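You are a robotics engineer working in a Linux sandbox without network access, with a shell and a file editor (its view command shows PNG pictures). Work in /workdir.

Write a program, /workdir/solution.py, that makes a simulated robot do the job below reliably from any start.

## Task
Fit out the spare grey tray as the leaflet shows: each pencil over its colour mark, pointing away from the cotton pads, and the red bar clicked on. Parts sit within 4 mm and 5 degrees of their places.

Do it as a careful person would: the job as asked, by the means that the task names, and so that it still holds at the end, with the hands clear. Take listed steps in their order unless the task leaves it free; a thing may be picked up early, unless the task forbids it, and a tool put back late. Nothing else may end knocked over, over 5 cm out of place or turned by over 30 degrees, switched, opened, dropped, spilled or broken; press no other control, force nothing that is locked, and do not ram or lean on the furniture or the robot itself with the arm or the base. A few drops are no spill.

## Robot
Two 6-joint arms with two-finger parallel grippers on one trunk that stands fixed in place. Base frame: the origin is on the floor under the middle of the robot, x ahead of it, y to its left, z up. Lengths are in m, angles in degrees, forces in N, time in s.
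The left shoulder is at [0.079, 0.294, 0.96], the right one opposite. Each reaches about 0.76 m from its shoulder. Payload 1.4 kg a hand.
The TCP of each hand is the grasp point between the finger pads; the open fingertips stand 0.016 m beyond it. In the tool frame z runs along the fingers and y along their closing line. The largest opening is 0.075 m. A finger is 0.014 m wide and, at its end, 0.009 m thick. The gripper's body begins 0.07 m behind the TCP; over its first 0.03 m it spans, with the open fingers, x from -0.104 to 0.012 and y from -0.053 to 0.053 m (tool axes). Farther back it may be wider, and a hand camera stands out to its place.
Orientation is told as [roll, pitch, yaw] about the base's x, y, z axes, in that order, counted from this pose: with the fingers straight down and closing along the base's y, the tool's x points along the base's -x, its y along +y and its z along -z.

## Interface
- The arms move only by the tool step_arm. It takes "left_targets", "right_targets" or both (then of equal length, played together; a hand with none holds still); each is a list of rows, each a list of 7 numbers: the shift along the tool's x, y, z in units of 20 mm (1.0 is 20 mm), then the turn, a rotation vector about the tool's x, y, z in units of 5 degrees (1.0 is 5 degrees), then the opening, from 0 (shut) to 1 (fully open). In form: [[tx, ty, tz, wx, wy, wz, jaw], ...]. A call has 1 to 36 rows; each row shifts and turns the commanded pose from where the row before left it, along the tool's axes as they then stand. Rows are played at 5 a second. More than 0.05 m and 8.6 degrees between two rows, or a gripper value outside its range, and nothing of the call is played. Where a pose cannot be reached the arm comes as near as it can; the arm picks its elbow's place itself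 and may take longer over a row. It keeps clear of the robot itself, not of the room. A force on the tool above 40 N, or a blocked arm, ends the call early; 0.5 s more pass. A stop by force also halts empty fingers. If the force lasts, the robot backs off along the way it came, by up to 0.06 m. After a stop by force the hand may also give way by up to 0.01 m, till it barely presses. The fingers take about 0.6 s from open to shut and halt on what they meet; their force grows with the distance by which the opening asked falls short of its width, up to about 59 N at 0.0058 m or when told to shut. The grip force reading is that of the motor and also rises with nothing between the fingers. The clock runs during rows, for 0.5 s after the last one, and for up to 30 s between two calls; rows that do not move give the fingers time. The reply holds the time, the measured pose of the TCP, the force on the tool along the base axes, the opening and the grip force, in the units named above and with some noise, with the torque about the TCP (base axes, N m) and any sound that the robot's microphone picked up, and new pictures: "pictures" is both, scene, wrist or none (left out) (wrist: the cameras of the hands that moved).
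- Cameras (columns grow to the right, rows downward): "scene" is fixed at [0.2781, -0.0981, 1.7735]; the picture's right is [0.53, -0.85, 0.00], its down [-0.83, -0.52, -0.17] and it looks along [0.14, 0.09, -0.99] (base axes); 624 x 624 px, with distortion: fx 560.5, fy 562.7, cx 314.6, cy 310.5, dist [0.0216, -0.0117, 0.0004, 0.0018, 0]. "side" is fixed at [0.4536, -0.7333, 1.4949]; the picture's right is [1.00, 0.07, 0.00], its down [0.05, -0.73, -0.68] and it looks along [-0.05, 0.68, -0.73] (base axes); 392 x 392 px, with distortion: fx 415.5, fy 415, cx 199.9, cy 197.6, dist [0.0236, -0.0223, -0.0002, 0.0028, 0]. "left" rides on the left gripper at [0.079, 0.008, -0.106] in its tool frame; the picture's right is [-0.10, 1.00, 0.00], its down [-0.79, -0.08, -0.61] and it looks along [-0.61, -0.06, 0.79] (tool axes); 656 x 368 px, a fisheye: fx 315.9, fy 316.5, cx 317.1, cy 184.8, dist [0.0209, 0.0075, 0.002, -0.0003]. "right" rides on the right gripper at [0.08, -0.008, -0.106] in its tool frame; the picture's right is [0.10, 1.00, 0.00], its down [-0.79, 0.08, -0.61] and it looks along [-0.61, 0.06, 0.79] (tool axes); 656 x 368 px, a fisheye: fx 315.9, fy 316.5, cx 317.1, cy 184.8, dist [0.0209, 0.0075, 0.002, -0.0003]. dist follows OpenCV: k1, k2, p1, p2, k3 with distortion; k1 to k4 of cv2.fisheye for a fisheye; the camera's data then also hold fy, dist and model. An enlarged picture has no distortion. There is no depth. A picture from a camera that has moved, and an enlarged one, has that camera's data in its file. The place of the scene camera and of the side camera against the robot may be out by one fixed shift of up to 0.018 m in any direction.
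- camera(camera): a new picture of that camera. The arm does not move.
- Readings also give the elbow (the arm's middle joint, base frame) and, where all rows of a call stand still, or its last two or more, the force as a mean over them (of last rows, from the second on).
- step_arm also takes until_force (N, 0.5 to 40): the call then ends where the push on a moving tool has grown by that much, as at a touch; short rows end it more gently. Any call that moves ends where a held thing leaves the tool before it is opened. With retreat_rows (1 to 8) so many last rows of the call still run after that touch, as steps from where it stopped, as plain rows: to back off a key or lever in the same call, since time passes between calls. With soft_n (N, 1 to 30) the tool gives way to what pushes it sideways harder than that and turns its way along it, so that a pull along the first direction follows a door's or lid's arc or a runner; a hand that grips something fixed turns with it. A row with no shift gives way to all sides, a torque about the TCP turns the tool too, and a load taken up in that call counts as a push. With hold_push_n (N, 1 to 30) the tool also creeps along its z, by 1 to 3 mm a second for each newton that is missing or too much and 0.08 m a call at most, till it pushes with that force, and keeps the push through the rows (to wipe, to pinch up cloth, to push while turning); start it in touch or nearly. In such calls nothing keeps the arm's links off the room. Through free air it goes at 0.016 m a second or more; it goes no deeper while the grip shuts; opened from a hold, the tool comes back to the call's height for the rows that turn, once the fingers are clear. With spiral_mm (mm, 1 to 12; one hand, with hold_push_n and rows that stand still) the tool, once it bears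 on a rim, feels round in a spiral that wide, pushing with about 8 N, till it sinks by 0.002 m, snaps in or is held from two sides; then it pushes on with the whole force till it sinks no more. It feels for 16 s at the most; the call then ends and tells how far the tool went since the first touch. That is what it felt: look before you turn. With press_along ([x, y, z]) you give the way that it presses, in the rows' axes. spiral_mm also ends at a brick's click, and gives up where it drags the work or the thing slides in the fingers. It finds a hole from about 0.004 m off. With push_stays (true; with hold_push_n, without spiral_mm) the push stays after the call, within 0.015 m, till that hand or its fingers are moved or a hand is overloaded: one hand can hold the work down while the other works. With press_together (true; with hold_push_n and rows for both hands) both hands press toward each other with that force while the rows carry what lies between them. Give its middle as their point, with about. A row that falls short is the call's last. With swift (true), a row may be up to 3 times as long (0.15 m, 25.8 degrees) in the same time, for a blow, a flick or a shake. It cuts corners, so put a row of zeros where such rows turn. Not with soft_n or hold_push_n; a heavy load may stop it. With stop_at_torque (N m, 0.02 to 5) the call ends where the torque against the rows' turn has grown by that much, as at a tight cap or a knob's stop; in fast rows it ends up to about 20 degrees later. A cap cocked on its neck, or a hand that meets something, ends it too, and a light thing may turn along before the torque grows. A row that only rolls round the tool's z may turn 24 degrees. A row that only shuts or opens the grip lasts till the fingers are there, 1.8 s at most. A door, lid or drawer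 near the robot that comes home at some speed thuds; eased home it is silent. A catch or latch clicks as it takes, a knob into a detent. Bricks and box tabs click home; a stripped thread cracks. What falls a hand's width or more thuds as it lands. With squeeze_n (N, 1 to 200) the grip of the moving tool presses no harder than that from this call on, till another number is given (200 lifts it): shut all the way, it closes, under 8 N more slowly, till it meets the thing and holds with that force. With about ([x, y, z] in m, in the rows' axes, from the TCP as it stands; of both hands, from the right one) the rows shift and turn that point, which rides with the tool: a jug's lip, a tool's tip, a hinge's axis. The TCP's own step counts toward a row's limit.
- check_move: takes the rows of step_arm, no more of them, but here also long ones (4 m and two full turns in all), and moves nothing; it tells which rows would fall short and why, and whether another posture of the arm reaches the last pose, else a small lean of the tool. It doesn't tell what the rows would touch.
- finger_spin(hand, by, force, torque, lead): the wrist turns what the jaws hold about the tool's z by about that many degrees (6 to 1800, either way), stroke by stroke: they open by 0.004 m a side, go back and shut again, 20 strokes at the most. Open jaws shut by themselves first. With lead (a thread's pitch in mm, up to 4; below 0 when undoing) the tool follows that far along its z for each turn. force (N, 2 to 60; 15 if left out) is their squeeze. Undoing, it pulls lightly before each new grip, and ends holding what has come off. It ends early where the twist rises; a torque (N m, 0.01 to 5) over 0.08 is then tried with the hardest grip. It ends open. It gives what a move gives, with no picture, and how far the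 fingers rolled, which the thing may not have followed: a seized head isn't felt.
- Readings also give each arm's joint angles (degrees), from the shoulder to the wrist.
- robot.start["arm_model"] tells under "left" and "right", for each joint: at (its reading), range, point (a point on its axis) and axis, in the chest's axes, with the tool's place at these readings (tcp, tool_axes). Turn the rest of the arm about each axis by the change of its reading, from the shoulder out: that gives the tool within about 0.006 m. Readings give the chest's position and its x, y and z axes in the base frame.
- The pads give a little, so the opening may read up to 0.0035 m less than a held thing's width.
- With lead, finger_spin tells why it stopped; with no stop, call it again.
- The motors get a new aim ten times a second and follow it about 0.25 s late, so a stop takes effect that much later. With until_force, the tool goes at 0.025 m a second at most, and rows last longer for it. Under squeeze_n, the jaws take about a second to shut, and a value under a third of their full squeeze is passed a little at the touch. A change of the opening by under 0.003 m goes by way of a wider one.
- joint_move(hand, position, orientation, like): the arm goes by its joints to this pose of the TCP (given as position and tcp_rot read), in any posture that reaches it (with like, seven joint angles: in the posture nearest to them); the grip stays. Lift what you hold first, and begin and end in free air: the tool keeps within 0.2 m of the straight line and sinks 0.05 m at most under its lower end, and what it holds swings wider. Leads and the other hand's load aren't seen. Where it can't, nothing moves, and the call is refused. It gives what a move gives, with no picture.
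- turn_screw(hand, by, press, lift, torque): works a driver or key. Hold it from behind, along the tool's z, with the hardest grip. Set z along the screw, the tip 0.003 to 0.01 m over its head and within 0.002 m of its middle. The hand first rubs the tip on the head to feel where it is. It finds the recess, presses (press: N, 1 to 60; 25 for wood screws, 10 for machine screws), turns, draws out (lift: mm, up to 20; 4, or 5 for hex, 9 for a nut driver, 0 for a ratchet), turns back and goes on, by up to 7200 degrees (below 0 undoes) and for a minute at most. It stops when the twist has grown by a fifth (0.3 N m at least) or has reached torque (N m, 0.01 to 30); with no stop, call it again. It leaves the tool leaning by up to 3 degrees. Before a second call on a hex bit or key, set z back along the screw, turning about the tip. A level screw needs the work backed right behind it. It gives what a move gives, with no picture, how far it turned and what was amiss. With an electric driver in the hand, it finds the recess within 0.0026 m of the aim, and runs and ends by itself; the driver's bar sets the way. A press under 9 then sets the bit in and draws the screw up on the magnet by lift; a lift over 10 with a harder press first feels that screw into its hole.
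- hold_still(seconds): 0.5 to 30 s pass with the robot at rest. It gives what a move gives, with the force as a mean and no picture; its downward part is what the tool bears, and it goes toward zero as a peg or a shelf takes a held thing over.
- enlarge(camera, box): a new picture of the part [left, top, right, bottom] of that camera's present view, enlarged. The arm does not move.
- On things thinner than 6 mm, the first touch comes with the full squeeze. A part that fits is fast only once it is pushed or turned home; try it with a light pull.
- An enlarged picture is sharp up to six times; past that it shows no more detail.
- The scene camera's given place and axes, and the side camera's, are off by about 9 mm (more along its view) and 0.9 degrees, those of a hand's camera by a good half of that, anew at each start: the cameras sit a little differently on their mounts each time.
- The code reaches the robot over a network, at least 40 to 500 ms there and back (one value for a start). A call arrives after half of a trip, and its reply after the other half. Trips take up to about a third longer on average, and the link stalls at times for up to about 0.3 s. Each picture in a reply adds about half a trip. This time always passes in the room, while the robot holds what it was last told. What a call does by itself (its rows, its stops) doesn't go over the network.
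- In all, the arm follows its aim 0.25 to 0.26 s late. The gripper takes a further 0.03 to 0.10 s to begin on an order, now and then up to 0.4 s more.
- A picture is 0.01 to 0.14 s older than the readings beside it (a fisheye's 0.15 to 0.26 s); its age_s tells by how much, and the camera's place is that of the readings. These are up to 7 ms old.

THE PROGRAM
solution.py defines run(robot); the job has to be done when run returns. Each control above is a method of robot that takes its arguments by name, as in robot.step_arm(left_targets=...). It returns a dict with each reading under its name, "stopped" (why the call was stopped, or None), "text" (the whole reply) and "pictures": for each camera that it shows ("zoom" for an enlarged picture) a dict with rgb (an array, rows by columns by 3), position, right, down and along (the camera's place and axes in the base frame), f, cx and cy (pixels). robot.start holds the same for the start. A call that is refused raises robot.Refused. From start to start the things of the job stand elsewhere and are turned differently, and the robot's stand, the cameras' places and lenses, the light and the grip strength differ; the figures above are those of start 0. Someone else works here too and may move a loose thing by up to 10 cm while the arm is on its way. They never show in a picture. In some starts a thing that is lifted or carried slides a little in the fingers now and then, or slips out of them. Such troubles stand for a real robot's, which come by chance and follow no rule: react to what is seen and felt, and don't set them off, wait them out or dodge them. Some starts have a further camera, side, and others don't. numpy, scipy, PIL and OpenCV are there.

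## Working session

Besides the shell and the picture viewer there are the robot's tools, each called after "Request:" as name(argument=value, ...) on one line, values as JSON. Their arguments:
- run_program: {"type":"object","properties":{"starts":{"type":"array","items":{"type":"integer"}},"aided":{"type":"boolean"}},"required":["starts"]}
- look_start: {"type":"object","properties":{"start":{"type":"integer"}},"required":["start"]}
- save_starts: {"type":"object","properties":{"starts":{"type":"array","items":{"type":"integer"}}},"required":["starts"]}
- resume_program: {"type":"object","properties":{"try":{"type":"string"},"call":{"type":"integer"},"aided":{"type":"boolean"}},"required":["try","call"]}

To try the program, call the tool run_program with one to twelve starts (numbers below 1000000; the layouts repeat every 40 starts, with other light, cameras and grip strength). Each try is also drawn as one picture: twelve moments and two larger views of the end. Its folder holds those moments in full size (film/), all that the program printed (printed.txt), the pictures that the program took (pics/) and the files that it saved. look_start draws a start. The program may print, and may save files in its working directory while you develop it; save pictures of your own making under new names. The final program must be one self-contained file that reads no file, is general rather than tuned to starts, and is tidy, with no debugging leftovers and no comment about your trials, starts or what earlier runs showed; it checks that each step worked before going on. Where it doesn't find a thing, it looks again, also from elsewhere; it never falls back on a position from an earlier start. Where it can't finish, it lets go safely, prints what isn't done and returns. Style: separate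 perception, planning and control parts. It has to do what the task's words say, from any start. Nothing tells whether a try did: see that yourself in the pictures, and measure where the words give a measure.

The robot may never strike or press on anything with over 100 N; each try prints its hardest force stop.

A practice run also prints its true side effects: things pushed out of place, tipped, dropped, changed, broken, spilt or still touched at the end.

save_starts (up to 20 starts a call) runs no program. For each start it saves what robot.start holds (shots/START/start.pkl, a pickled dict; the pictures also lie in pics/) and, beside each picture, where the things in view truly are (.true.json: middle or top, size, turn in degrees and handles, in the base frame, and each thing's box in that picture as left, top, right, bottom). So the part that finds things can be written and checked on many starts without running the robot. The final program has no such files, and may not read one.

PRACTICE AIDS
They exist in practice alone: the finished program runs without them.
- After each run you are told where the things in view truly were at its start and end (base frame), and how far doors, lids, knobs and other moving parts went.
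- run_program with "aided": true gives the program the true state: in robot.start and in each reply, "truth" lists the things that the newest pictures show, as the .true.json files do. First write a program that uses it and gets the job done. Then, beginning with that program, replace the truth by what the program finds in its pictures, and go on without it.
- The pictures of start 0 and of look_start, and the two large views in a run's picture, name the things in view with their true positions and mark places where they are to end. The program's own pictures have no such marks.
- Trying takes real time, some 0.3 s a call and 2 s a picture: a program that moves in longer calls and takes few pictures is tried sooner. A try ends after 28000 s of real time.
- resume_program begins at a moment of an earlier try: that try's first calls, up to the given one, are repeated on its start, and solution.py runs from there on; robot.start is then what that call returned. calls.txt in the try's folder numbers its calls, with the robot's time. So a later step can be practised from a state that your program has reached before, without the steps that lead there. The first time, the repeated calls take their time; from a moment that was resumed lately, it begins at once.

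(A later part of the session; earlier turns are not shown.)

```bash
cd /workdir; cat src/45_plan.py
```

```text
# ======================================================================
# Planning: grasps, ways to let go, and routes
#
# Each choice has a cost: nothing for an upright hand with room to spare, infinity if it cannot be.
# ======================================================================

Grasp = namedtuple("Grasp", "hand hold width cost face")
Pick = namedtuple("Pick", "cost grasp tool opening")
Drag = namedtuple("Drag", "cost grasp tool shifts end")
Put = namedtuple("Put", "cost place opening final")
Handover = namedtuple("Handover", "cost place grasp")
CHEST = chest_solids()
HOVER, DIP = 38.0, 7.0
LAST_RESORT = 25.0


def cheapest(options, refine, tries=14):
    """The best refined option, where `refine` can only add to an option's cost; None if none holds."""
    best = None
    for option in sorted(options, key=lambda o: o[0]):
        if option[0] >= (best.cost if best else np.inf) or tries == 0:
            break
        refined = refine(*option)
        if refined and refined.cost < np.inf:
            tries -= 1
            best = refined if best is None or refined.cost < best.cost else best
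    return best


def chest_room(model, tool, points):
    """How far some points in a tool's frame stay from the chest."""
    based = model.in_base(tool)
    return clearance(CHEST, carry(based, points)).min() if based[0, 3] < 380 else np.inf


def margins(model, tool, points):
    """How far an arm stays from its joints' limits, its hand from the chest, and its elbow from straight."""
    joints = model.kinematics.solve(model.in_base(tool)) - model.state[2]
    slack = model.kinematics.slack(joints)
    return slack, chest_room(model, tool, points) if slack >= 0 else np.inf, joints[2]


def off_chest(model, tool, points, room):
    """A tool's pose, moved ahead until some points in its frame have room before the chest."""
    return shift(*max(0.0, room - chest_room(model, tool, points)) * model.base[:3, 0]) @ tool


def effort(model, tool, opening, rise=HOVER):
    """The cost for an arm to hold its tool at a pose and straight above it."""
    worst, points = np.full(3, np.inf), np.vstack(hand_points(math.ceil(opening)))
    for height in {rise, 0.0}:
        worst = np.minimum(worst, margins(model, shift(z=height) @ tool, points))
        if worst[0] < 0.8 or worst[1] < 8:
            return np.inf
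    marginal = worst[0] < 2.5 or worst[1] < 14
    return ((np.maximum([10, 40, 58] - worst, 0) / [5, 12, 16]) ** 2).sum() + LAST_RESORT * marginal


def crowding(obstacles, tool, opening):
    """The cost of a hand's nearness to things."""
    fingers, body = hand_points(math.ceil(opening))
    room = np.r_[clearance(obstacles, carry(tool, fingers)), (clearance(obstacles, carry(tool, body)) - 5) / 3]
    if room.min() < 0.3:
        return np.inf
    return 3 * (np.maximum(1 - np.sort(room)[:12] / 3, 0) ** 2).mean() + max(1 - room.min() / 6, 0) ** 2


def pointing(spot, yaw, lean, distance):
    """The pose of a tool that points at a spot from a distance, leaning away from its camera's side."""
    return shift(*spot) @ turn(Z_AXIS, yaw) @ turn(Y_AXIS, -lean) @ DOWN @ shift(z=-distance)


def vantage(model, spot, yaws, distance, slant):
    """A pose from which a hand's camera sees a spot, leaning by `slant` along one of `yaws` if it can."""
    options = [((swing / 30) ** 2 + ((lean - slant) / 20) ** 2 + (more / 40) ** 2,
                pointing(spot, yaw + swing, lean, distance + more))
               for yaw in yaws for swing in (0, -25, 25, -55, 55, -90, 90)
               for lean in (-15, 0, 10, 25, 40) for more in (0, 50, 110)]
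    best = cheapest(options, lambda cost, tool: Put(cost + effort(model, tool, 50, 0.0), tool, None, False))
    return best and best.place


def backed_off(tool, distance):
    """A tool's pose, drawn back upward in the plane between its fingers."""
    return shift(*distance * unit(Z_AXIS - tool[2, 1] * tool[:3, 1])) @ tool


def outlook(model, tool):
    """The pose from which a hand has its last look at what it is to grip at a pose."""
    drawn_back = backed_off(tool, 22) @ shift(z=-24)
    return drawn_back if effort(model, drawn_back, 50, 0.0) < LAST_RESORT else backed_off(tool, HOVER)


def dipped(part, place, hold, inset, height, tilt):
    """The tool's pose that tilts a wall over its place, with the nearer end's corner lowest.

    That corner is `inset` from where it is to end, and at `height`.
    """
    end = 1.0 if carry(hold, (0, 0, FINGERTIP))[0] > 0 else -1.0
    corner = (end * part.half[0], 0, -part.half[2])
    return place @ shift(-end * inset, 0, height - FLOOR_Z) @ pivot(corner, Y_AXIS, end * tilt) @ hold


def route(model, target, points, obstacles):
    """True poses that take a hand, whose shape with its load is `points`, clear of things to a pose."""
    def raised(t, height):
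        return off_chest(model, shift(z=max(0.0, height - carry(t, points)[:, 2].min())) @ t, points, min(height, 30))

    start, ways = model.tool(), []
    for height in (-100, 45, 80, 120, 170, 230):
        top, end = raised(start, height), raised(target, height)
        first, last = model.joints_for(top), model.joints_for(end)
        count = int(max(np.abs(last - first).max() / 6.5, gap(top, end)[0] / 32, gap(top, end)[1] / 7)) + 1
        crossing = [raised(model.tool_at(q), height) for q in np.linspace(first, last, count + 1)[1:]]
        rising, sinking = between(start, top, 25, 7), between(end, target, 25, 7)
        room = min(clearance(obstacles, carry(t, points)).min() for t in [top] + crossing)
        slack, chest, _ = np.min([margins(model, t, points) for t in rising + crossing + sinking], 0)
        ways.append((min(room - 9 - min(count, 6), chest - 20, slack * 5), rising + crossing + sinking))
        if ways[-1][0] > 0:
            break
    return max(ways, key=lambda way: way[0])[1]


class Planner:
    """Ways to bring one part to its place: straight, by way of a free spot, or from hand to hand."""

    LEANS = (-30, -20, -10, 0, 10, 20, 28, 36, 46)
    ROLLS, SKEWS = (0, 7, 13, 21, 30, 38, 46), (15, -15, 30, -30, 45, -45)
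    STOPOVER, DRAG, HANDOVER = 5.0, 7.0, 8.0

    def __init__(self, world, models, part):
        self.world, self.models, self.part = world, models, part
        self.obstacles = world.obstacles(part)

    @property
    def top(self):
        """The face of the part that is up where it lies."""
        return max((turn(X_AXIS, a) for a in (0, 90, 180, 270)), key=lambda f: (self.part.pose @ f)[2, 2])

    def grasps(self, face):
        """Grasps by either hand that come down the z of `face` and close along its y."""
        part, points = self.part, carry(inverse(face), self.part.points)
        half = points[:, 0].max()
        for offset in (13.25 if part.kind == "pencil" else PITCH) * np.arange(-4, 5):
            if abs(offset) > half - 10:
                continue
            slab = points[np.abs(points[:, 0] - offset) < 6.9]
            top = slab[:, 2].max()
            across = slab[slab[:, 2] > top - part.bite, 1]
            for end, lean in itertools.product((0, 180), self.LEANS):
                corner = np.clip(lean / 5, -4.3, 4.3) * (-1 if end else 1) * (part.kind != "pencil")
                tip = (offset + corner, (across.min() + across.max()) / 2,
                       top - part.bite + 4 * abs(math.sin(math.radians(lean))))
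                hold = face @ pointing(tip, end, lean, FINGERTIP)
                x, _, z = carry(inverse(hold) @ face, (half if end else -half, 0, 0))
                unseen = min(max(10 - heading((z + 106, 79 - x)), 0) / 4, 1.7) ** 2
                cost = (lean / 20) ** 2 + 2.5 * (offset / half) ** 2 + unseen
                yield from (Grasp(hand, hold, np.ptp(across), cost, face) for hand in self.models)

    def swung(self, grasp, roll, skew):
        """The part's pose once fingers have shut on it that are rolled round its length, and askew to it."""
        centre = carry(grasp.hold, (0, 0, FINGERTIP - 4))
        rolled = pivot(centre * (self.part.kind != "pencil"), grasp.face[:3, 0], roll)
        return self.part.pose @ pivot(centre, grasp.face[:3, 2], skew) @ rolled

    def free_to_turn(self, grasp, skew):
        """Tells whether the part meets nothing while fingers that are askew to it turn it their way."""
        rooms = [clearance(self.obstacles, carry(shift(z=1.5) @ self.swung(grasp, 0, angle), self.part.points)).min()
                 for angle in np.linspace(0, skew, 4)]
        return min(rooms) > min(rooms[0], 0) - 1

    def swings(self, grasp, skews):
        """The rolls and skews, each with a cost, in which an arm reaches a grasp where the part lies."""
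        part = self.part
        ease, steepest = {"pencil": (25, 46), "block": (11, 30)}.get(part.kind, (14, 38))
        in_tray = np.all(np.abs(part.pose[:2, 3]) < TRAY_HALF)
        spare = np.abs(grasp.face[:3, 0]) @ part.half - abs(grasp.face[:3, 0] @ carry(grasp.hold, (0, 0, FINGERTIP)))
        for skew in (skew for skew in skews if grasp.width / 2 * abs(math.tan(math.radians(skew))) < spare - 5 or not skew):
            for size in (size for size in self.ROLLS if size <= (21 if skew else steepest)):
                efforts = {roll: effort(self.models[grasp.hand], self.swung(grasp, roll, skew) @ grasp.hold,
                                        grasp.width + 12, 12.0) for roll in {size, -size}}
                yield from ((cost + (roll / ease) ** 2 + abs(skew) / 10, roll, skew)
                            for roll, cost in efforts.items() if cost < np.inf)
                if min(efforts.values()) < 0.3 and not in_tray:
                    break

    def roomy_pick(self, cost, grasp, roll, skew):
        """A pick with its depth and its opening fitted to what lies around; None if there is no room."""
        part, picks = self.part, []
        span = (grasp.width + 14 * abs(math.sin(math.radians(skew)))) / math.cos(math.radians(skew))
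        span += 8 * abs(math.sin(math.radians(roll))) * (part.kind != "pencil")
        if span > FULL_OPENING - 6 or skew and not self.free_to_turn(grasp, skew):
            return None
        itself = placed(part.solids, part.pose)
        most = part.bite - (5.6 if part.kind == "pencil" else 4.3) + 3 * abs(grasp.hold[:3, 2] @ grasp.face[:3, 0])
        if part.kind != "pencil":
            most += min(0.0, 1.5 - grasp.width / 2 * abs(math.tan(math.radians(roll))))
        for rise in np.linspace(0, most, int(most / 1.3) + 2) if most > 0 else [most]:
            shallow = abs(rise) / part.bite + 6 * (rise / part.bite) ** 2
            lifted = grasp._replace(hold=shift(*rise * grasp.face[:3, 2]) @ grasp.hold, cost=grasp.cost + shallow)
            tool = self.swung(grasp, roll, skew) @ lifted.hold
            shut = crowding(self.obstacles, tool, grasp.width)
            for spare, tight in ((16, 0.0), (10, 0.6), (6, 2.0)) if shut < np.inf else ():
                opening = min(span + spare, FULL_OPENING)
                crowded = max(shut, crowding(self.obstacles + itself, tool, opening))
                picks.append(Pick(cost + shallow + tight + crowded, lifted, tool, opening))
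                if crowded < shut + 0.3:
                    break
            if picks and shut < 0.4 and picks[-1].cost < np.inf:
                break
        return min(picks, key=lambda p: p.cost, default=None)

    def tilts(self):
        """Turns, with their costs, out of which the part falls into its place: a roll, or one end up."""
        part = self.part
        if part.kind == "pencil":
            return [((roll / 25) ** 2, turn(X_AXIS, roll)) for roll in (0, 14, -14, 26, -26)]
        raised = [(1.5 + angle / 20, pivot(part.half * (end, 0, -1), Y_AXIS, end * angle))
                  for end in (-1, 1) for angle in (15, 20, 26) if part.kind == "block"]
        skid = 0.85 if part.material == "pads" else 0.25
        raised = [(cost, shift(-skid * tilt[0, 3]) @ tilt) for cost, tilt in raised]
        return [(0.0, np.eye(4))] + [(cost, tilt) for cost, tilt in raised
                                     if clearance(self.obstacles, carry(part.goal @ tilt, part.points)).min() > 1]

    def seats(self, grasp):
        """Poses at the part's place in which a grasp may let go of it, with their costs."""
        part, model = self.part, self.models[grasp.hand]
        for twin, (awkward, tilt) in itertools.product(part.twins, self.tilts):
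            seat = part.goal @ tilt @ twin
            if (seat @ grasp.hold)[2, 2] < -0.65 and abs(grasp.hold[0, 1]) < 0.5:
                cost = awkward + effort(model, seat @ grasp.hold, grasp.width + 7)
                if part.kind == "wall" and cost < np.inf:
                    cost = max(cost, effort(model, dipped(part, seat, grasp.hold, 3, RIM_Z, DIP), grasp.width, 0.0))
                    cost += (max(carry(twin @ grasp.hold, (0, 0, FINGERTIP))[2] - part.half[2] + 9, 0) / 2) ** 2
                if cost < np.inf:
                    yield cost, seat

    def ending(self, grasp):
        """How a grasp best lets go of the part at its place, or just over it; None if it cannot."""
        opening = grasp.width + (4.0 if self.part.kind == "pencil" else 7.0)
        if self.part.kind == "pencil":
            offsets = [(0.4 * abs(aside) + 0.15 * lift, shift(aside, 0, lift))
                       for aside in (0, 2, -2) for lift in (0, 2.5, 5, 8, 11, 15)]
        else:
            lifts = (0, 2.5, 5, 8, 12, 17) if self.part.kind == "block" else (0, 1.5, 3, 5)
            offsets = [(0.6 * lift, shift(z=lift)) for lift in lifts]
        options = [(cost + more, offset @ seat) for cost, seat in self.seats(grasp) for more, offset in offsets]
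        return cheapest(options, lambda cost, place: Put(
            cost + crowding(self.obstacles, place @ grasp.hold, opening), place, opening, True), 5)

    def finishers(self):
        """Good grasps for the last leg, of each hand and from each end, with the cost of that leg."""
        groups = {}
        for grasp in self.grasps(np.eye(4)):
            cost = grasp.cost + min((cost for cost, _ in self.seats(grasp)), default=np.inf)
            key = grasp.hand, grasp.hold[0, 0] > 0, np.sign(round(carry(grasp.hold, (0, 0, FINGERTIP))[0] / 40))
            groups.setdefault(key, []).append((cost, grasp))
        best = [option for options in groups.values() for option in sorted(options, key=lambda o: o[0])[:2]]
        endings = [(grasp, self.ending(grasp)) for cost, grasp in best if cost < np.inf]
        return [grasp._replace(cost=grasp.cost + ending.cost) for grasp, ending in endings if ending]

    def free_spots(self):
        """Level poses on the board, with their costs, at which there is room for the part."""
        part, cell = self.part, 4.0
        taken = np.ones((int(np.ptp(BOARD_X) / cell) + 2, int(np.ptp(BOARD_Y) / cell) + 2), np.uint8)
        taken[1:-1, 1:-1] = 0
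        corner = np.array([BOARD_X[0], BOARD_Y[0]]) - cell / 2
        for solid in self.world.solids(part):
            if solid.corners[:, 2].max() > 1:
                cv2.fillConvexPoly(taken, cv2.convexHull(np.int32((solid.corners[:, :2] - corner) / cell + 0.5)[:, ::-1].copy()), 1)
        room = ndimage.distance_transform_edt(1 - taken) * cell
        outline = np.array(list(itertools.product(np.linspace(-1, 1, 13), (-1, 1), (0,)))) * part.half
        spots = []
        for x, y, yaw in itertools.product(range(*BOARD_X, 25), range(*BOARD_Y, 25), range(0, 360, 30)):
            spot = shift(x, y) @ turn(Z_AXIS, yaw)
            least = ndimage.map_coordinates(room, ((carry(spot, outline)[:, :2] - corner) / cell).T, order=0).min()
            if least > 10:
                spots.append(((max(30 - least, 0) / 15) ** 2, spot))
        return spots[::len(spots) // 400 + 1]

    def laid_out(self, face):
        """The part's poses on the free spots when the z of `face` points up, with their costs."""
        lie = shift(z=-carry(inverse(face), self.part.points)[:, 2].min()) @ inverse(face)
        return [(cost, spot @ lie) for cost, spot in self.free_spots]

    def stopovers(self):
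        """Free spots from which some finisher reaches the part, with the cost of all that follows."""
        last_legs = sorted(self.finishers, key=lambda grasp: grasp.cost)
        options = []
        for cost, spot in self.laid_out(np.eye(4)):
            best = np.inf
            for grasp in last_legs:
                if grasp.cost < best:
                    best = min(best, grasp.cost + effort(self.models[grasp.hand], spot @ grasp.hold, grasp.width + 12))
            options.append((self.STOPOVER + cost + best, spot))
        return options

    def set_down(self, grasp, options):
        """The best of some spots for a grasp to leave the part on; None if it reaches none."""
        def refine(cost, spot):
            tool, opening = spot @ grasp.hold, grasp.width + 8
            cost += effort(self.models[grasp.hand], tool, opening) if tool[2, 2] < -0.65 else np.inf
            if cost < np.inf:
                lifted = shift(z=max(0.0, 1.0 - carry(tool, hand_points(math.ceil(opening))[0])[:, 2].min()))
                return Put(cost + crowding(self.obstacles, lifted @ tool, opening), lifted @ spot, opening, False)
            return None
        return cheapest(options, refine, 6)

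    def aside(self, grasp):
        """Where a grasp lays the part down when it cannot go on: on a free spot, else right below."""
        face = min((turn(X_AXIS, a) for a in (0, 90, 180, 270)), key=lambda f: f[:3, 2] @ grasp.hold[:3, 2])
        here = self.models[grasp.hand].tool() @ inverse(grasp.hold)
        options = [(cost + gap(here, spot)[0] / 200, spot) for cost, spot in self.laid_out(face)]
        return self.set_down(grasp, options) or Put(0.0, self.world.resting(self.part, levelled(here)), grasp.width + 8, False)

    def meeting(self, cost, giver, taker):
        """Where two hands best meet to pass the part between their grasps; None if they cannot."""
        fingers, body = hand_points(math.ceil(taker.width + 24))
        others = placed(sum(hand_solids(giver.width + 12), []), giver.hold)
        room = min(clearance(others, carry(taker.hold, points)).min() - margin
                   for points, margin in ((fingers, 4), (body, 7)))
        if room < 0:
            return None
        down = giver.hold[:3, 2] + taker.hold[:3, 2]
        roll = math.degrees(math.atan2(-down[1], -down[2]) if np.hypot(*down[1:]) > 0.3 else math.pi / 2)
        options = []
        for yaw, more in itertools.product(range(0, 360, 20), (0, -20, 20, 180)):
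            rotation = turn(Z_AXIS, yaw) @ turn(X_AXIS, roll + more)
            ways = [(self.models[g.hand].in_base(rotation @ g.hold)[1:3, 2] * (1 if g.hand == "right" else -1, -1))
                    for g in (giver, taker)]
            if np.all(np.array(ways) > (0.3, -0.15)):
                options += [(cost + (max(8 - room, 0) / 8) ** 2 + (wrap(more, 180) / 30) ** 2 + abs(y) / 200,
                             shift(*carry(self.models[giver.hand].base, (x, y, BOARD_HEIGHT + 95))) @ rotation)
                            for x, y in itertools.product((350, 410), (0, -90, 90))]

        def refine(cost, place):
            tools = [(self.models[g.hand], place @ g.hold @ shift(z=back)) for g in (giver, taker) for back in (0, -45)]
            for model, tool in tools:
                cost += effort(model, tool, 40, 0.0) / 2 if cost < np.inf else 0
            if cost < np.inf:
                cost += sum(crowding(self.obstacles, tool, FULL_OPENING) for _, tool in tools)
            return Handover(cost, place, taker)
        return cheapest(options, refine, 4)

    def onward(self, grasp, keep=None):
        """What best follows once a grasp holds the part: a Put or a Handover; None if nothing can.

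        The free spot of `keep`, to which the hand is already on its way, is kept if it will do.
        """
        part = self.part
        if isinstance(keep, Put) and not keep.final:
            return self.set_down(grasp, [(0.0, keep.place)]) or self.onward(grasp)
        ways = [self.ending(grasp)]
        if ways[0] is None or (ways[0].cost > self.STOPOVER and keep is None):
            if abs(grasp.hold[1, 2]) < 0.7 and any((twin @ grasp.hold)[2, 2] < -0.65 for twin in part.twins):
                ways.append(self.set_down(grasp, self.stopovers))
            else:
                options = [(self.HANDOVER + taker.cost, grasp, taker._replace(hold=twin @ taker.hold))
                           for taker in self.finishers for twin in part.twins if taker.hand != grasp.hand]
                ways.append(cheapest(options, self.meeting, 3))
        return min((way for way in ways if way), key=lambda way: way.cost, default=None)

    def bias(self, grasp, keep):
        """A cost for grasps unlike `keep`, for which the hand is already on its way, and for those tried before."""
        alike = [other and other.hand == grasp.hand and max(gap(other.hold, grasp.hold)) < 9
                 for other in [keep] + self.part.tried]
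        return 2.0 * (keep is not None and not alike[0]) + 2.5 * sum(alike[1:])

    def pick(self, keep=None):
        """The pick that begins the best whole way; None if there is none."""
        def refine(_, cost, *approach):
            pick = self.roomy_pick(cost, *approach)
            onward = pick and pick.cost < np.inf and self.onward(pick.grasp)
            return pick._replace(cost=pick.cost + onward.cost) if onward else None

        part, picks = self.part, []
        faces = [self.top, self.top @ turn(Z_AXIS, 90)] if 2 * part.half[0] < FULL_OPENING - 10 else [self.top]
        detour = self.STOPOVER if part.pose[2, 2] > 0.7 else self.HANDOVER
        for skews in ((0,), self.SKEWS):
            options = []
            for grasp in itertools.chain(*map(self.grasps, faces)):
                swings, own = list(self.swings(grasp, skews)), grasp.cost + self.bias(grasp, keep)
                rest = min([detour] + [cost for cost, _ in self.seats(grasp)]) if swings else 0
                options += [(own + cost + rest, own + cost, grasp, *swing) for cost, *swing in swings]
            picks += filter(None, [cheapest(options, refine, 30 if part.kind == "block" else 8)])
            if part.seated or picks and picks[0].cost < detour + 2:
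                break
        return min(picks, key=lambda pick: pick.cost, default=None)

    def slides(self):
        """For each hand, the shifts by which the part slides past all things to where that hand is at ease."""
        part, step = self.part, 10
        size = 2 * np.abs(self.top[:3, :3].T) @ part.half - (6, 6, 3)
        outline = carry(levelled(part.pose) @ self.top, wire(block(size, UNKNOWN), step))
        ranges = [range(min(int((low - along.min()) / step), 0), max(int((high - along.max()) / step), 0) + 1)
                  for (low, high), along in zip((DRAG_X, DRAG_Y), outline.T)]
        shifts = step * np.array(sorted(itertools.product(*ranges, [0]), key=np.linalg.norm), float)[:2500]
        points = (shifts[:, None] + outline).reshape(-1, 3)
        rooms = np.array([clearance([solid], points).reshape(len(shifts), -1).min(1)
                          for solid in self.world.solids(part) if solid.corners[:, 2].max() > outline[:, 2].min()])
        rooms = rooms[rooms[:, 0] > 0]
        free = np.all(rooms >= np.minimum(rooms[:, :1], 10) - 1, axis=0)
        shifts, tight = shifts[free], (np.maximum(26 - rooms.min(0)[free], 0) / 8) ** 2
        steps = KDTree(shifts).sparse_distance_matrix(KDTree(shifts), 1.5 * step).multiply(1 + tight / 2)
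        lengths, before = dijkstra(steps.tocsr(), indices=0, return_predecessors=True)
        for hand, model in self.models.items():
            spots = carry(inverse(model.base), part.pose[:3, 3] + shifts)
            reach = np.hypot(*(spots - model.kinematics.points[0])[:, :2].T)
            faults = np.maximum([(reach - 440) / 55, (260 - spots[:, 0]) / 18], 0)
            way = [np.argmin((faults ** 2).sum(0) + tight + lengths / 100)]
            while way[0]:
                way.insert(0, before[way[0]])
            if len(way) > 2:
                yield hand, shifts[way]

    def presses(self, hand):
        """Ways for a hand to set the lowest point of its shut fingertips on the middle of the part."""
        middle = self.top[:3, 2] * self.part.half
        for tilt, yaw, spin in itertools.product((0, 12, 22, 32, 40, 46), range(0, 360, 30), range(0, 360, 45)):
            hold = self.top @ pointing((0, 0, 0), yaw, tilt, FINGERTIP) @ turn(Z_AXIS, spin)
            lowest = carry(hold, (*np.sign(np.round(-self.top[:3, 2] @ hold[:3, :2], 3)) * (6.5, 3), FINGERTIP))
            if tilt or not spin:
                yield Grasp(hand, shift(*middle - lowest) @ hold, 0.0, (tilt / 30) ** 2, self.top)

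    def drag(self, keep=None):
        """The best way to draw the part, under the shut fingertips, to where it can be picked; None if there is none."""
        part, options = self.part, []
        _, width, height = np.abs(self.top[:3, :3].T) @ part.half
        if part.kind == "pencil" or height > 0.7 * width:
            return None
        for hand, shifts in self.slides():
            for grasp in self.presses(hand):
                cost = grasp.cost + self.bias(grasp, keep) + len(shifts) / 20
                options.append((cost + effort(self.models[hand], part.pose @ grasp.hold, 30), cost, grasp, shifts))

        def refine(least, cost, grasp, shifts):
            tools = [shift(*step) @ part.pose @ grasp.hold for step in shifts[::-3]] + [part.pose @ grasp.hold]
            cost += max(effort(self.models[grasp.hand], tool, 0) + crowding(self.obstacles, tool, 0) for tool in tools)
            end = self.world.resting(part, shift(*shifts[-1]) @ levelled(part.pose))
            return Drag(max(cost, least), grasp, tools[-1], shifts, end)

        return cheapest(options, refine, 8)

    def plan(self, keep=None):
        """How to begin: with a Pick, or with a Drag if that makes the whole way better; None if neither can be."""
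        if keep and not keep.width:
            return self.drag(keep) or self.pick()
        part, pick = self.part, self.pick(keep)
        cost = pick.cost + 2 * len(part.tried) if pick else np.inf
        drag = self.drag() if cost > self.DRAG + 3 else None
        if drag:
            lying, part.pose = part.pose, drag.end
            later, part.pose = self.pick(), lying
            if later and self.DRAG + drag.cost + later.cost < cost:
                return drag
        return pick
```

```bash
cd /workdir; cat src/60_job.py src/50_arm.py
```

```text
# ======================================================================
# Control: the job
# ======================================================================


class GiveUp(Exception):
    """The job cannot be finished."""


class Scout:
    """Moves the cameras to where they show what has to be known."""

    SWEEP = ((170, -220, 0), (200, 0, 0), (170, 220, 0), (0, 220, 0), (0, 0, 0), (0, -240, 0))

    def __init__(self, lookout, crew, world):
        self.lookout, self.crew, self.world = lookout, crew, world

    def look(self, arm, without=None):
        """A look from where a hand is. If that is at odds with the board, it finds its bearings from higher up."""
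        view = self.lookout.look(arm, self.crew.beside(arm), without)
        if not view.at_odds:
            return view
        if len(self.crew.at_work()) == 1:
            arm.model.loosen()
            for swing in (40, -40, 0):
                self.aim(arm, (40, 0, 0), [swing], 190)
                if self.lookout.look(arm, [], without).fixed:
                    break
        raise Setback("the board does not show where it should")

    def aim(self, arm, spot, swings, distance, slant=10):
        """Points a hand at a spot, turned by one of `swings` from the arm's line of reach, as far as it can."""
        reach = heading(np.asarray(spot) - carry(arm.model.base, arm.kinematics.points[0]))
        target = vantage(arm.model, spot, [reach + swing for swing in swings], distance, slant)
        if target is not None:
            with contextlib.suppress(OutOfReach):
                self.crew.travel(arm, target)

    def look_from(self, arm, spot, swings, distance, without=None, slant=10):
        self.aim(arm, spot, swings, distance, slant)
        return self.look(arm, without)

    def first_survey(self):
        for arm in self.crew.at_work():
            arm.anchor()
            self.crew.swing_aside(arm)
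        surveys = (self.lookout.survey(camera) for camera in self.lookout.cameras)
        survey = next((survey for survey in surveys if survey), None)
        if survey is None:
            raise Setback("the board does not show")
        self.lookout.locate(survey, self.world.parts)
        for model in self.crew.models.values():
            model.begin(self.lookout.board)

    def calibrate(self, hand):
        """Finds the camera's seat on a hand, and the arm's errors, from a few looks at the tray."""
        arm = self.crew.call_up(hand)
        model, views = arm.model, []
        for y, swing, distance in ((60, 45, 160), (-60, -50, 110), (0, 0, 130), (60, 50, 100), (0, 0, 80)):
            views.append(self.look_from(arm, (10, y, 0), [swing], distance))
            if model.mount is model.lens:
                mount = fit_mount(views, model.lens, arm.opening)
                model.mount = model.mount if mount is None else mount
        mount = fit_mount(views, model.lens, arm.opening)
        if mount is None or sum(view.fixed for view in views) < 2:
            raise Setback("its pictures do not match the board and the fingers")
        model.mount = mount

    def study(self, part):
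        """Looks from two sides at a part that may lie anyhow. Tells whether it is found."""
        arm, spot = self.crew.call_up(self.side_of(part.pose[:3, 3])), part.pose[:3, 3]
        views = [self.look_from(arm, spot, [swing], 110, part, slant=20) for swing in (-45, 45)]
        found = any(self.lookout.track(view, part) for view in reversed(views))
        if found:
            self.lookout.pin_down(views, part)
        return found

    def side_of(self, spot):
        return "left" if carry(self.lookout.board, spot)[1] > 0 else "right"

    def search(self, part):
        """Looks for a part with the fixed cameras, and then with the hands' cameras all over the board."""
        self.crew.call_up()
        for camera in self.lookout.cameras:
            survey = self.lookout.survey(camera)
            if survey:
                self.lookout.locate(survey, [part])
            if part.pose is not None and self.study(part):
                return
            self.crew.call_up()
        for spot in self.SWEEP:
            part.pose = None
            view = self.look_from(self.crew.call_up(self.side_of(spot)), spot, [0], 150)
            if self.lookout.track(view, part) and self.study(part):
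                return
        part.pose = None
        raise Setback("it is nowhere to be seen")

    def inspect(self, part, view=None):
        """Takes note of how a part sits in its place. Unless a view leaves no doubt, it looks from the side."""
        arm, block = self.crew.nearest(), part.kind == "block"
        along = heading(part.goal[:3, 0]) - heading(part.goal[:3, 3] - arm.model.stand[:3, 3])
        sightings = [s for s in [view and self.lookout.in_place(view, part)] if s and s.likely]
        settled = sightings and not block and sightings[0].clear and part.sits(sightings[0].pose, 0.6)
        wanted = 2 if block else len(sightings) + (not settled)
        for swing, distance in ((90, 90), (40, 110), (150, 100)):
            if len(sightings) < wanted:
                view = self.look_from(arm, part.goal[:3, 3], [along - swing, along + swing], distance, part,
                                      slant=25 if block else 10)
                sightings += [s for s in [self.lookout.in_place(view, part, *sightings[-1:])] if s.likely]
        part.seen_at(sightings[-1].pose if sightings else None)

    def review(self):
        """Looks over all that has been laid loose into the tray, and more closely where it seems to have moved."""
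        for kind, y in (("pencil", PENCIL_Y), ("block", DIVIDER_Y + 45)):
            view = self.look_from(self.crew.nearest(), (0, y, RIM_Z), [0], 110)
            for part in self.world.parts:
                if part.fitted and part.kind == kind:
                    sighting = self.lookout.in_place(view, part)
                    if not (sighting.likely and part.sits(sighting.pose)):
                        self.inspect(part)


class Fitter:
    """Picks parts up and brings them to their places."""

    def __init__(self, scout):
        self.scout, self.lookout, self.crew, self.world = scout, scout.lookout, scout.crew, scout.world

    def planner(self, part):
        return Planner(self.world, self.crew.models, part)

    def fit(self, part):
        """Brings a part to its place. One that is nearly there, and cannot be taken again, is left."""
        for _ in range(3):
            if part.pose is None:
                self.scout.search(part)
            if part.sits(part.pose, 3):
                self.scout.inspect(part)
            if part.fitted:
                return
            if part.sits(part.pose, 3) and (len(part.tried) > 3 or self.planner(part).plan() is None):
                part.left = True
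                return
            self.deliver(self.pick_up(part))
            if part.fitted:
                return
        raise Setback("it has only been moved about")

    def pick_up(self, part):
        """Takes a part where it lies, or where it has been drawn to first, and tells which arm holds it."""
        plan, studied = self.planner(part).plan(), False
        for _ in range(7):
            if plan is None:
                part.pose = None
                raise Setback("no hand can take it where it lies")
            arm = self.crew.call_up(plan.grasp.hand)
            part.tried.append(plan.grasp)
            self.crew.travel(arm, outlook(arm.model, plan.tool))
            part.tried.pop()
            if not self.lookout.track(self.scout.look(arm, part), part) and not studied:
                studied = self.scout.study(part)
                if not studied:
                    part.pose = None
                    raise Setback("it is not where it was")
            plan = self.planner(part).plan(plan.grasp)
            if plan and plan.grasp.hand == arm.hand and max(gap(arm.pose, outlook(arm.model, plan.tool))) < 18:
                part.tried.append(plan.grasp)
                if isinstance(plan, Pick):
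                    self.take(arm, part, plan)
                    return arm
                self.draw(arm, part, plan)
                plan, studied = self.planner(part).plan(), False
        raise Setback("it does not keep still")

    def take(self, arm, part, pick):
        part.pose, part.seated = None, False
        arm.set_jaw(pick.opening)
        arm.move([backed_off(pick.tool, 16)])
        self.grip(arm, part, pick.grasp, pick.tool)
        arm.creep(shift(z=8) @ arm.pose)
        arm.move([off_chest(arm.model, shift(z=HOVER - 8) @ arm.pose, arm.points(), 20)])

    def draw(self, arm, part, drag):
        """Presses the shut fingertips on a part and draws it over the ground."""
        part.pose = None
        arm.set_jaw(0, squeeze_n=12)
        arm.move([shift(z=12) @ drag.tool])
        arm.creep(drag.tool)
        arm.press(2, [*drag.shifts[2:-1:2], drag.shifts[-1]])
        arm.creep(shift(z=12) @ arm.pose)
        part.pose = drag.end
        arm.move([off_chest(arm.model, shift(z=HOVER) @ arm.pose, arm.points(), 20)])
        arm.open_wide()

    def grip(self, arm, part, grasp, tool):
        """Moves open fingers round a part, down onto the ground if it is that low, and shuts them on it."""
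        arm.creep(tool)
        arm.settle(tool, 1.5)
        if gap(arm.pose, tool)[0] > 4:
            raise Setback("the fingers have met something")
        grounds = [solid for solid in self.world.solids(part) if solid.material in GROUNDS]
        if clearance(grounds, carry(tool, hand_points(math.ceil(grasp.width))[0])).min() < 2:
            arm.creep(shift(z=-4) @ tool)
        arm.set_jaw(0, squeeze_n=12 if part.material == "pads" else 25)
        if not max(grasp.width - 6, 0.8) < arm.opening < grasp.width + (7 if part.kind == "bar" else 4):
            raise Setback("the fingers have not shut on it")
        offset = step_of(inverse(tool) @ arm.pose)
        arm.part, arm.grasp = part, grasp._replace(hold=grasp.hold @ nudge(offset * [1, 0, 1, 0, 1, 0]),
                                                   width=max(grasp.width, arm.opening))

    def check_hold(self, arm):
        """Takes note of how the hand's camera now shows the part in the hand."""
        view = self.scout.look(arm)
        hold = self.lookout.in_hand(view, arm) if arm.opening > 0.8 else None
        if hold is None:
            raise Setback("it does not show in the hand")
        arm.grasp = arm.grasp._replace(hold=hold)

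    def deliver(self, arm):
        """Brings a held part to its place, or to a free spot from which it can be taken better."""
        part = arm.part
        way = self.planner(part).onward(arm.grasp)
        for _ in range(5):
            if way is None:
                raise Setback("it cannot be brought to its place as it is held")
            if isinstance(way, Handover):
                arm = self.hand_over(arm, way)
            else:
                self.crew.travel(arm, shift(z=HOVER) @ way.place @ arm.grasp.hold)
                self.check_hold(arm)
            way = self.planner(part).onward(arm.grasp, way)
            if isinstance(way, Put) and max(gap(arm.part_pose, shift(z=HOVER) @ way.place)) < 14:
                break
        else:
            raise Setback("it does not keep still in the hand")
        settings = {"wall": self.slot_in, "pencil": self.lay, "block": self.nest, "bar": self.click_on}
        (settings[part.kind] if way.final else self.lower)(arm, way.place)
        self.let_go(arm, way)
        if way.final and part.kind == "bar":
            part.seen_at(part.goal)
        elif way.final:
            self.scout.inspect(part, None if part.kind == "wall" else self.scout.look(arm, part))
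            if not part.fitted:
                raise Setback("it does not sit in its place")

    def hand_over(self, giver, meeting):
        """Passes a part to the other hand, and tells which arm that is."""
        part, grasp = giver.part, meeting.grasp
        taker = self.crew.arms[grasp.hand]
        self.crew.travel(giver, meeting.place @ giver.grasp.hold)
        self.check_hold(giver)
        taker.set_jaw(grasp.width + 24)
        where = giver.part_pose
        self.crew.travel(taker, where @ grasp.hold @ shift(z=-75))
        for back in (65, 35):
            taker.move([where @ grasp.hold @ shift(z=-back)])
            where = self.lookout.offered(self.scout.look(taker), giver, where)
            if where is None:
                raise Setback("the other hand does not see it")
        taker.move([where @ grasp.hold @ shift(z=-16)])
        self.grip(taker, part, grasp, where @ grasp.hold)
        giver.set_jaw(giver.grasp.width + 12)
        giver.part = None
        giver.move([giver.pose @ shift(z=-55)], 6)
        giver.open_wide()
        self.crew.park(giver)
        return taker

    @staticmethod
    def lower(arm, place):
        tool = place @ arm.grasp.hold
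        arm.move([shift(z=12) @ tool])
        arm.settle(shift(z=12) @ tool, 1.8)
        if arm.creep(tool) < 5:
            arm.settle(tool, 1.5)

    def lay(self, arm, place):
        """Brings a pencil over its notches, and corrects its place along them by a last look."""
        self.lower(arm, place)
        self.check_hold(arm)
        arm.settle(place @ arm.grasp.hold, (1.8, 0.9, 2.0))

    def nest(self, arm, place):
        """Lowers a block between the ribs of its pocket, a little aside each time that it catches on one."""
        axes = np.abs(arm.part.goal[:3, :3])
        for aside in (0, 0, 1.5, -1.5):
            aim = place @ shift(y=aside)
            arm.move([shift(z=10) @ aim @ arm.grasp.hold], 6)
            self.check_hold(arm)
            arm.settle(shift(z=10) @ aim @ arm.grasp.hold, axes @ (1.5, 0.9, 2.0))
            if arm.creep(shift(z=-1.5) @ aim @ arm.grasp.hold) < 3.6:
                arm.settle(shift(z=0.5) @ aim @ arm.grasp.hold, axes @ (1.3, 4.0, 3.5))
                return
        raise Setback("it does not go down into its pocket")

    def slot_in(self, arm, place):
        """Dips one end of a wall into the tray, slides that end home, and lets the other follow."""
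        part = arm.part
        depth, insets = (21.0, (1.8, 4.0, 0.0, 2.5)) if part.material == "divider" else (24.5, (6.0, 8.0, 4.0))

        def at(inset, height, tilt):
            return dipped(part, place, arm.grasp.hold, inset, height, tilt)

        for inset in insets:
            arm.move([at(inset, RIM_Z + 6, DIP)], 8)
            self.check_hold(arm)
            arm.settle(at(inset, RIM_Z + 6, DIP), 1.3)
            if (arm.creep(at(inset, depth, DIP)) < 4.5
                    and arm.creep(at(-3, depth, DIP), at(-3, depth - 1, 0), at(-1, 15, 0)) < 4.5
                    and arm.creep(at(0, FLOOR_Z - 1.5, 0)) < 5.5):
                return
            self.lift(arm, RIM_Z + 8)
        raise Setback("it does not go down its slots")

    def click_on(self, arm, place):
        """Sets the bar's legs over the rim and presses it down, a little aside each time that it does not snap."""
        arm.heard = ""
        for x, y in ((0, 0), (0, 0), (2.5, 0), (-2.5, 0), (0, 1.5), (0, -1.5)):
            self.lower(arm, shift(x, y, 2) @ place)
            arm.press(20)
            if "snap" in arm.heard or "click" in arm.heard:
                return
            self.lift(arm, RIM_Z + 12)
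            self.check_hold(arm)
        raise Setback("it does not click on")

    @staticmethod
    def lift(arm, height):
        """Raises a hand until it and its load are above a height."""
        rise = height - carry(arm.pose, arm.points())[:, 2].min()
        if rise > 0:
            arm.move([shift(z=rise) @ arm.pose], 5, learn=False)

    def let_go(self, arm, put):
        part, where = arm.part, arm.part_pose
        arm.set_jaw(put.opening)
        part.pose, arm.part = part.upright(where if put.final else self.world.resting(part, levelled(where))), None
        arm.creep(backed_off(arm.pose, 12))
        arm.move([off_chest(arm.model, shift(z=HOVER) @ arm.pose, arm.points(), 20)])
        arm.open_wide()

    def free_hands(self):
        """After a setback: lays down what a hand still holds, and leaves the hands open and clear."""
        for arm in sorted(self.crew.at_work(), key=lambda arm: arm.part is not None):
            if arm.part and arm.opening < max(arm.grasp.width - 6, 0.8):
                arm.part = None
            if arm.part:
                self.crew.call_up(arm.hand)
                self.lift(arm, RIM_Z + 35)
                put = self.planner(arm.part).aside(arm.grasp)
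                self.crew.travel(arm, shift(z=RIM_Z + 35) @ put.place @ arm.grasp.hold)
                self.lower(arm, put.place)
                self.let_go(arm, put)
            elif not arm.idle:
                arm.set_jaw(max(arm.jaw, arm.opening + 5))
                arm.creep(backed_off(arm.pose, 12))
                self.lift(arm, RIM_Z + 15)
                arm.open_wide()


class Job:
    """The leaflet's steps in their order, each checked and begun anew where it has not worked."""

    def __init__(self, robot):
        self.troubles = (Setback, robot.Refused)
        self.world = World()
        self.crew = Crew(robot, self.world)
        self.scout = Scout(Lookout(robot, self.world), self.crew, self.world)
        self.fitter = Fitter(self.scout)

    def persist(self, name, step, attempts):
        for attempt in range(attempts):
            try:
                if attempt:
                    self.fitter.free_hands()
                return step()
            except self.troubles as trouble:
                print(f"{name}: {trouble}")
        raise GiveUp(name)

    def do(self):
        self.persist("first survey", self.scout.first_survey, 3)
        for hand in self.crew.arms:
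            self.persist(f"{hand} camera", functools.partial(self.scout.calibrate, hand), 3)
        self.persist("red bar", self.close, 6)
        self.persist("review", self.scout.review, 3)

    def close(self):
        """Clicks the bar on, once all else is seen to be in its place."""
        *contents, bar = self.world.parts
        if bar.tried and bar.pose is None:
            self.scout.search(bar)
        self.complete(contents)
        self.fitter.fit(bar)

    def complete(self, parts):
        """Fits those of some parts that are not in their places, until a review finds them all there."""
        for _ in range(3):
            for part in parts:
                if not (part.fitted or part.left):
                    self.persist(part.name, functools.partial(self.fitter.fit, part), 6)
            self.persist("review", self.scout.review, 3)
            if all(part.fitted or part.left for part in parts):
                return
        raise GiveUp("parts do not stay in their places")

    def withdraw(self):
        self.fitter.free_hands()
        self.crew.call_up()


def run(robot):
    job = Job(robot)
    try:
        job.do()
    except GiveUp as step:
        print(f"Given up at: {step}")
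    try:
        job.persist("withdrawing", job.withdraw, 3)
    except GiveUp:
        print("Not done: the hands are not clear")
    missing = [part.name for part in job.world.parts if not part.fitted]
    print("Not done: " + ", ".join(missing) if missing else "The tray is fitted out.")
# ======================================================================
# Control: the arms
# ======================================================================


class Setback(Exception):
    """A step has not worked and has to be begun anew."""


class OutOfReach(Setback):
    """An arm has come as near to a pose as it can."""


class Arm:
    """Moves a hand through true poses in the board's frame, leading each joint by its friction.

    `part` is what the hand holds, `grasp` how it holds it, and `idle` tells that the fingers stand
    wide open and clear of things. A move that is cut short is a Setback.
    """

    LEAST_STEP = 0.12

    def __init__(self, robot, hand):
        self.robot, self.hand = robot, hand
        self.kinematics = Kinematics(robot.start, hand)
        self.command = tool_reading(robot.start, hand)
        lens = inverse(self.command) @ View(robot.start["pictures"][hand]).given
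        self.model = HandModel(self.kinematics, lens, self.kinematics.solve(self.command))
        self.lag = Lag(self.kinematics)
        self.jaw, self.part, self.grasp, self.heard, self.idle = FULL_OPENING, None, None, "", True
        self._note(robot.start)

    @property
    def pose(self):
        return self.model.tool()

    @property
    def part_pose(self):
        return self.pose @ inverse(self.grasp.hold)

    @property
    def load(self):
        """The solids of what the hand holds, in the tool's frame."""
        return placed(self.part.solids, inverse(self.grasp.hold)) if self.part else []

    def points(self):
        """Points on the hand and its load, in the tool's frame."""
        load = [carry(inverse(self.grasp.hold), self.part.points)] if self.part else []
        return np.vstack([*hand_points(math.ceil(max(self.opening, self.jaw))), *load])

    def _note(self, reply, path=()):
        self.reply = reply
        self.opening = reply[self.hand + "_opening"] * 1000
        self.heard += str(reply.get("heard", ""))
        self.model.pass_through([*path, self.kinematics.solve(tool_reading(reply, self.hand))])

    def anchor(self):
        """Makes the commanded pose the one that the arm stands at, a little off the robot's body if need be."""
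        for _ in range(4):
            self.command = tool_reading(self.reply, self.hand)
            angles = Rotation.from_matrix((self.command @ DOWN)[:3, :3]).as_euler("xyz", degrees=True)
            try:
                self._note(self.robot.joint_move(hand=self.hand, position=(self.command[:3, 3] / 1000).tolist(),
                                                 orientation=angles.tolist()))
                if not self.reply["stopped"]:
                    return
            except self.robot.Refused:
                rows = [self._row(shift(6, 0, 3) @ self.command) for _ in range(3)]
                self._note(self.robot.step_arm(**{self.hand + "_targets": rows}))

    def _row(self, command):
        step, self.command = step_of(inverse(self.command) @ command), command
        return np.r_[step[:3] / 20, step[3:] / 5, self.jaw / FULL_OPENING].tolist()

    def _play(self, rows, path=(), **options):
        """Plays rows that lead along a path of joint readings."""
        for first in range(0, len(rows), 36):
            reply = self.robot.step_arm(**{self.hand + "_targets": rows[first:first + 36]}, **options)
            if reply["stopped"] or any("out of reach" in key for key in reply):
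                self._note(reply)
                self.anchor()
                raise Setback(reply["stopped"]) if reply["stopped"] else OutOfReach(f"the {self.hand} arm falls short")
            self._note(reply, path[first:first + 36][:-1])

    def follow(self, path, learn=True):
        """Takes the joint readings along a path, and learns from what is left how far to lead them."""
        joints, way, run, commands = self.model.joints, np.zeros(6), np.zeros(6), [self.command]
        for wanted in path:
            moving = np.abs(wanted - joints) > self.LEAST_STEP
            step = np.where(moving, wanted - joints, 0)
            run = np.where(step * way < 0, 0, run) + np.abs(step)
            joints, way = joints + step, np.where(moving, np.sign(step), way)
            aim = self.kinematics.within_limits(joints + self.lag.expected(joints, way))
            commands += between(commands[-1], self.kinematics.forward(aim), 48, 8.4)
        self._play([self._row(command) for command in commands[1:]], path)
        if learn:
            self.lag.learn(joints, way * (run > 0.5), aim - self.model.joints, np.linalg.norm(run))

    def swing(self, joints):
        """Turns all joints evenly to some readings."""
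        count = int(np.abs(joints - self.model.joints).max() / 5) + 1
        self.follow(np.linspace(self.model.joints, joints, count + 1)[1:])

    def move(self, targets, pace=10.0, learn=True):
        """Goes in straight lines through true poses, `pace` mm a row."""
        poses = [self.pose]
        for target in targets:
            poses += between(poses[-1], target, pace, min(7.0, pace / 3))
        joints, play, path = self.model.joints, self.model.play, []
        for t in poses[1:]:
            link = self.model.joints_for(t)
            play = np.clip(play - (link - joints - play), -self.model.BACKLASH, self.model.BACKLASH)
            joints = link - play
            path.append(joints)
        self.follow(path, learn)

    def creep(self, *targets):
        """A slow move that may touch things. Tells how far (mm) the hand has stayed above its aim."""
        self.move(targets, 3.5, learn=False)
        return (self.pose - targets[-1])[2, 3]

    def settle(self, target, tolerance):
        """Repeats the last bit of a move that has ended too far off along one of the board's axes."""
        for _ in range(3):
            if np.any(np.abs(self.pose - target)[:3, 3] > tolerance):
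                self.creep(target)

    def press(self, force, shifts=()):
        """Pushes straight down with a force (N) for a moment, and goes on pushing through some level shifts.

        The wrist gives way to the friction, so the command is led on until the hand has followed.
        """
        start, push = self.pose, {"hold_push_n": force, "press_along": (-self.command[2, :3]).tolist()}
        self._play([self._row(self.command)] * 10, **push)
        for step in np.repeat(shifts, 3, axis=0):
            miss = (step + (start - self.pose)[:3, 3]) * (1, 1, 0)
            if np.linalg.norm(miss) > 8:
                aim = shift(*miss @ self.model.base[:3, :3]) @ self.command
                self._play([self._row(command) for command in between(self.command, aim, 8, 8)], **push)
        self.anchor()

    def _ease(self):
        """Rows after which the joints rest within their friction, pressing on nothing."""
        joints = self.model.joints
        middle = joints + self.lag.expected(joints, np.zeros(6))
        band = 0.5 * np.abs(joints + self.lag.expected(joints, np.ones(6)) - middle)
        eased = np.clip(self.kinematics.solve(self.command), middle - band, middle + band)
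        return [self._row(command) for command in between(self.command, self.kinematics.forward(eased), 48, 8.4)]

    def set_jaw(self, opening, **options):
        rows = self._ease()
        self.jaw, self.idle = float(np.clip(opening, 0, FULL_OPENING)), False
        self._play(rows + [self._row(self.command)], **options)

    def open_wide(self, *targets):
        """Opens the hand as far as the chest leaves room for, here and at some poses that it is to go to."""
        opening = next((opening for opening in (FULL_OPENING, 62, 50, 40) if all(
            chest_room(self.model, t, np.vstack(hand_points(int(opening)))) > 15 for t in (self.pose, *targets))), 30)
        if opening != self.jaw:
            self.set_jaw(opening)
        self.idle = True

    def picture(self):
        """A picture from the hand at rest, with the camera's pose as the readings give it."""
        self._play(self._ease(), pictures="wrist")
        view = View(self.reply["pictures"][self.hand])
        view.pose = self.model.camera()
        return view


class Crew:
    """Both arms: the one at work is routed over all obstacles, the other waits at the side."""

    GATE, PARK = (340, 280, 1000, 0), (60, 560, 1010, 90)

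    def __init__(self, robot, world):
        self.world, self.parked = world, set()
        self.arms = {hand: Arm(robot, hand) for hand in ("left", "right")}
        self.models = {hand: arm.model for hand, arm in self.arms.items()}

    @staticmethod
    def _joints(arm, station):
        x, y, z, yaw = station
        side = 1 if arm.hand == "left" else -1
        return arm.kinematics.solve(shift(x, side * y, z) @ turn(Z_AXIS, side * yaw) @ DOWN)

    def at_work(self):
        return [arm for arm in self.arms.values() if arm not in self.parked]

    def nearest(self):
        """The arm that is at work, or else the one whose shoulder is nearer to the tray."""
        return min(self.at_work() or self.arms.values(), key=lambda arm: np.linalg.norm(arm.model.stand[:2, 3]))

    def beside(self, arm):
        """The solids of the other hand and its load, if it is at work too."""
        return [solid for other in self.at_work() if other is not arm
                for solid in placed(sum(hand_solids(other.opening), []) + other.load, other.pose)]

    def swing_aside(self, arm):
        """Parks an arm that stands high over the table."""
        arm.swing(self._joints(arm, self.PARK))
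        self.parked.add(arm)

    def park(self, arm):
        if arm not in self.parked:
            self.travel(arm, arm.model.tool_at(self._joints(arm, self.GATE)))
            self.swing_aside(arm)

    def call_up(self, hand=None):
        """Gives the work area to one arm, or clears it."""
        for arm in self.at_work():
            if arm.hand != hand:
                self.park(arm)
        return self.arms.get(hand)

    def travel(self, arm, target):
        if arm in self.parked:
            self.parked.remove(arm)
            arm.swing(self._joints(arm, self.GATE))
        if arm.idle:
            arm.open_wide(target)
        way = route(arm.model, target, arm.points(), self.world.obstacles() + self.beside(arm))
        arm.follow([arm.model.joints_for(t) for t in way])
        if arm.idle:
            arm.open_wide()
```

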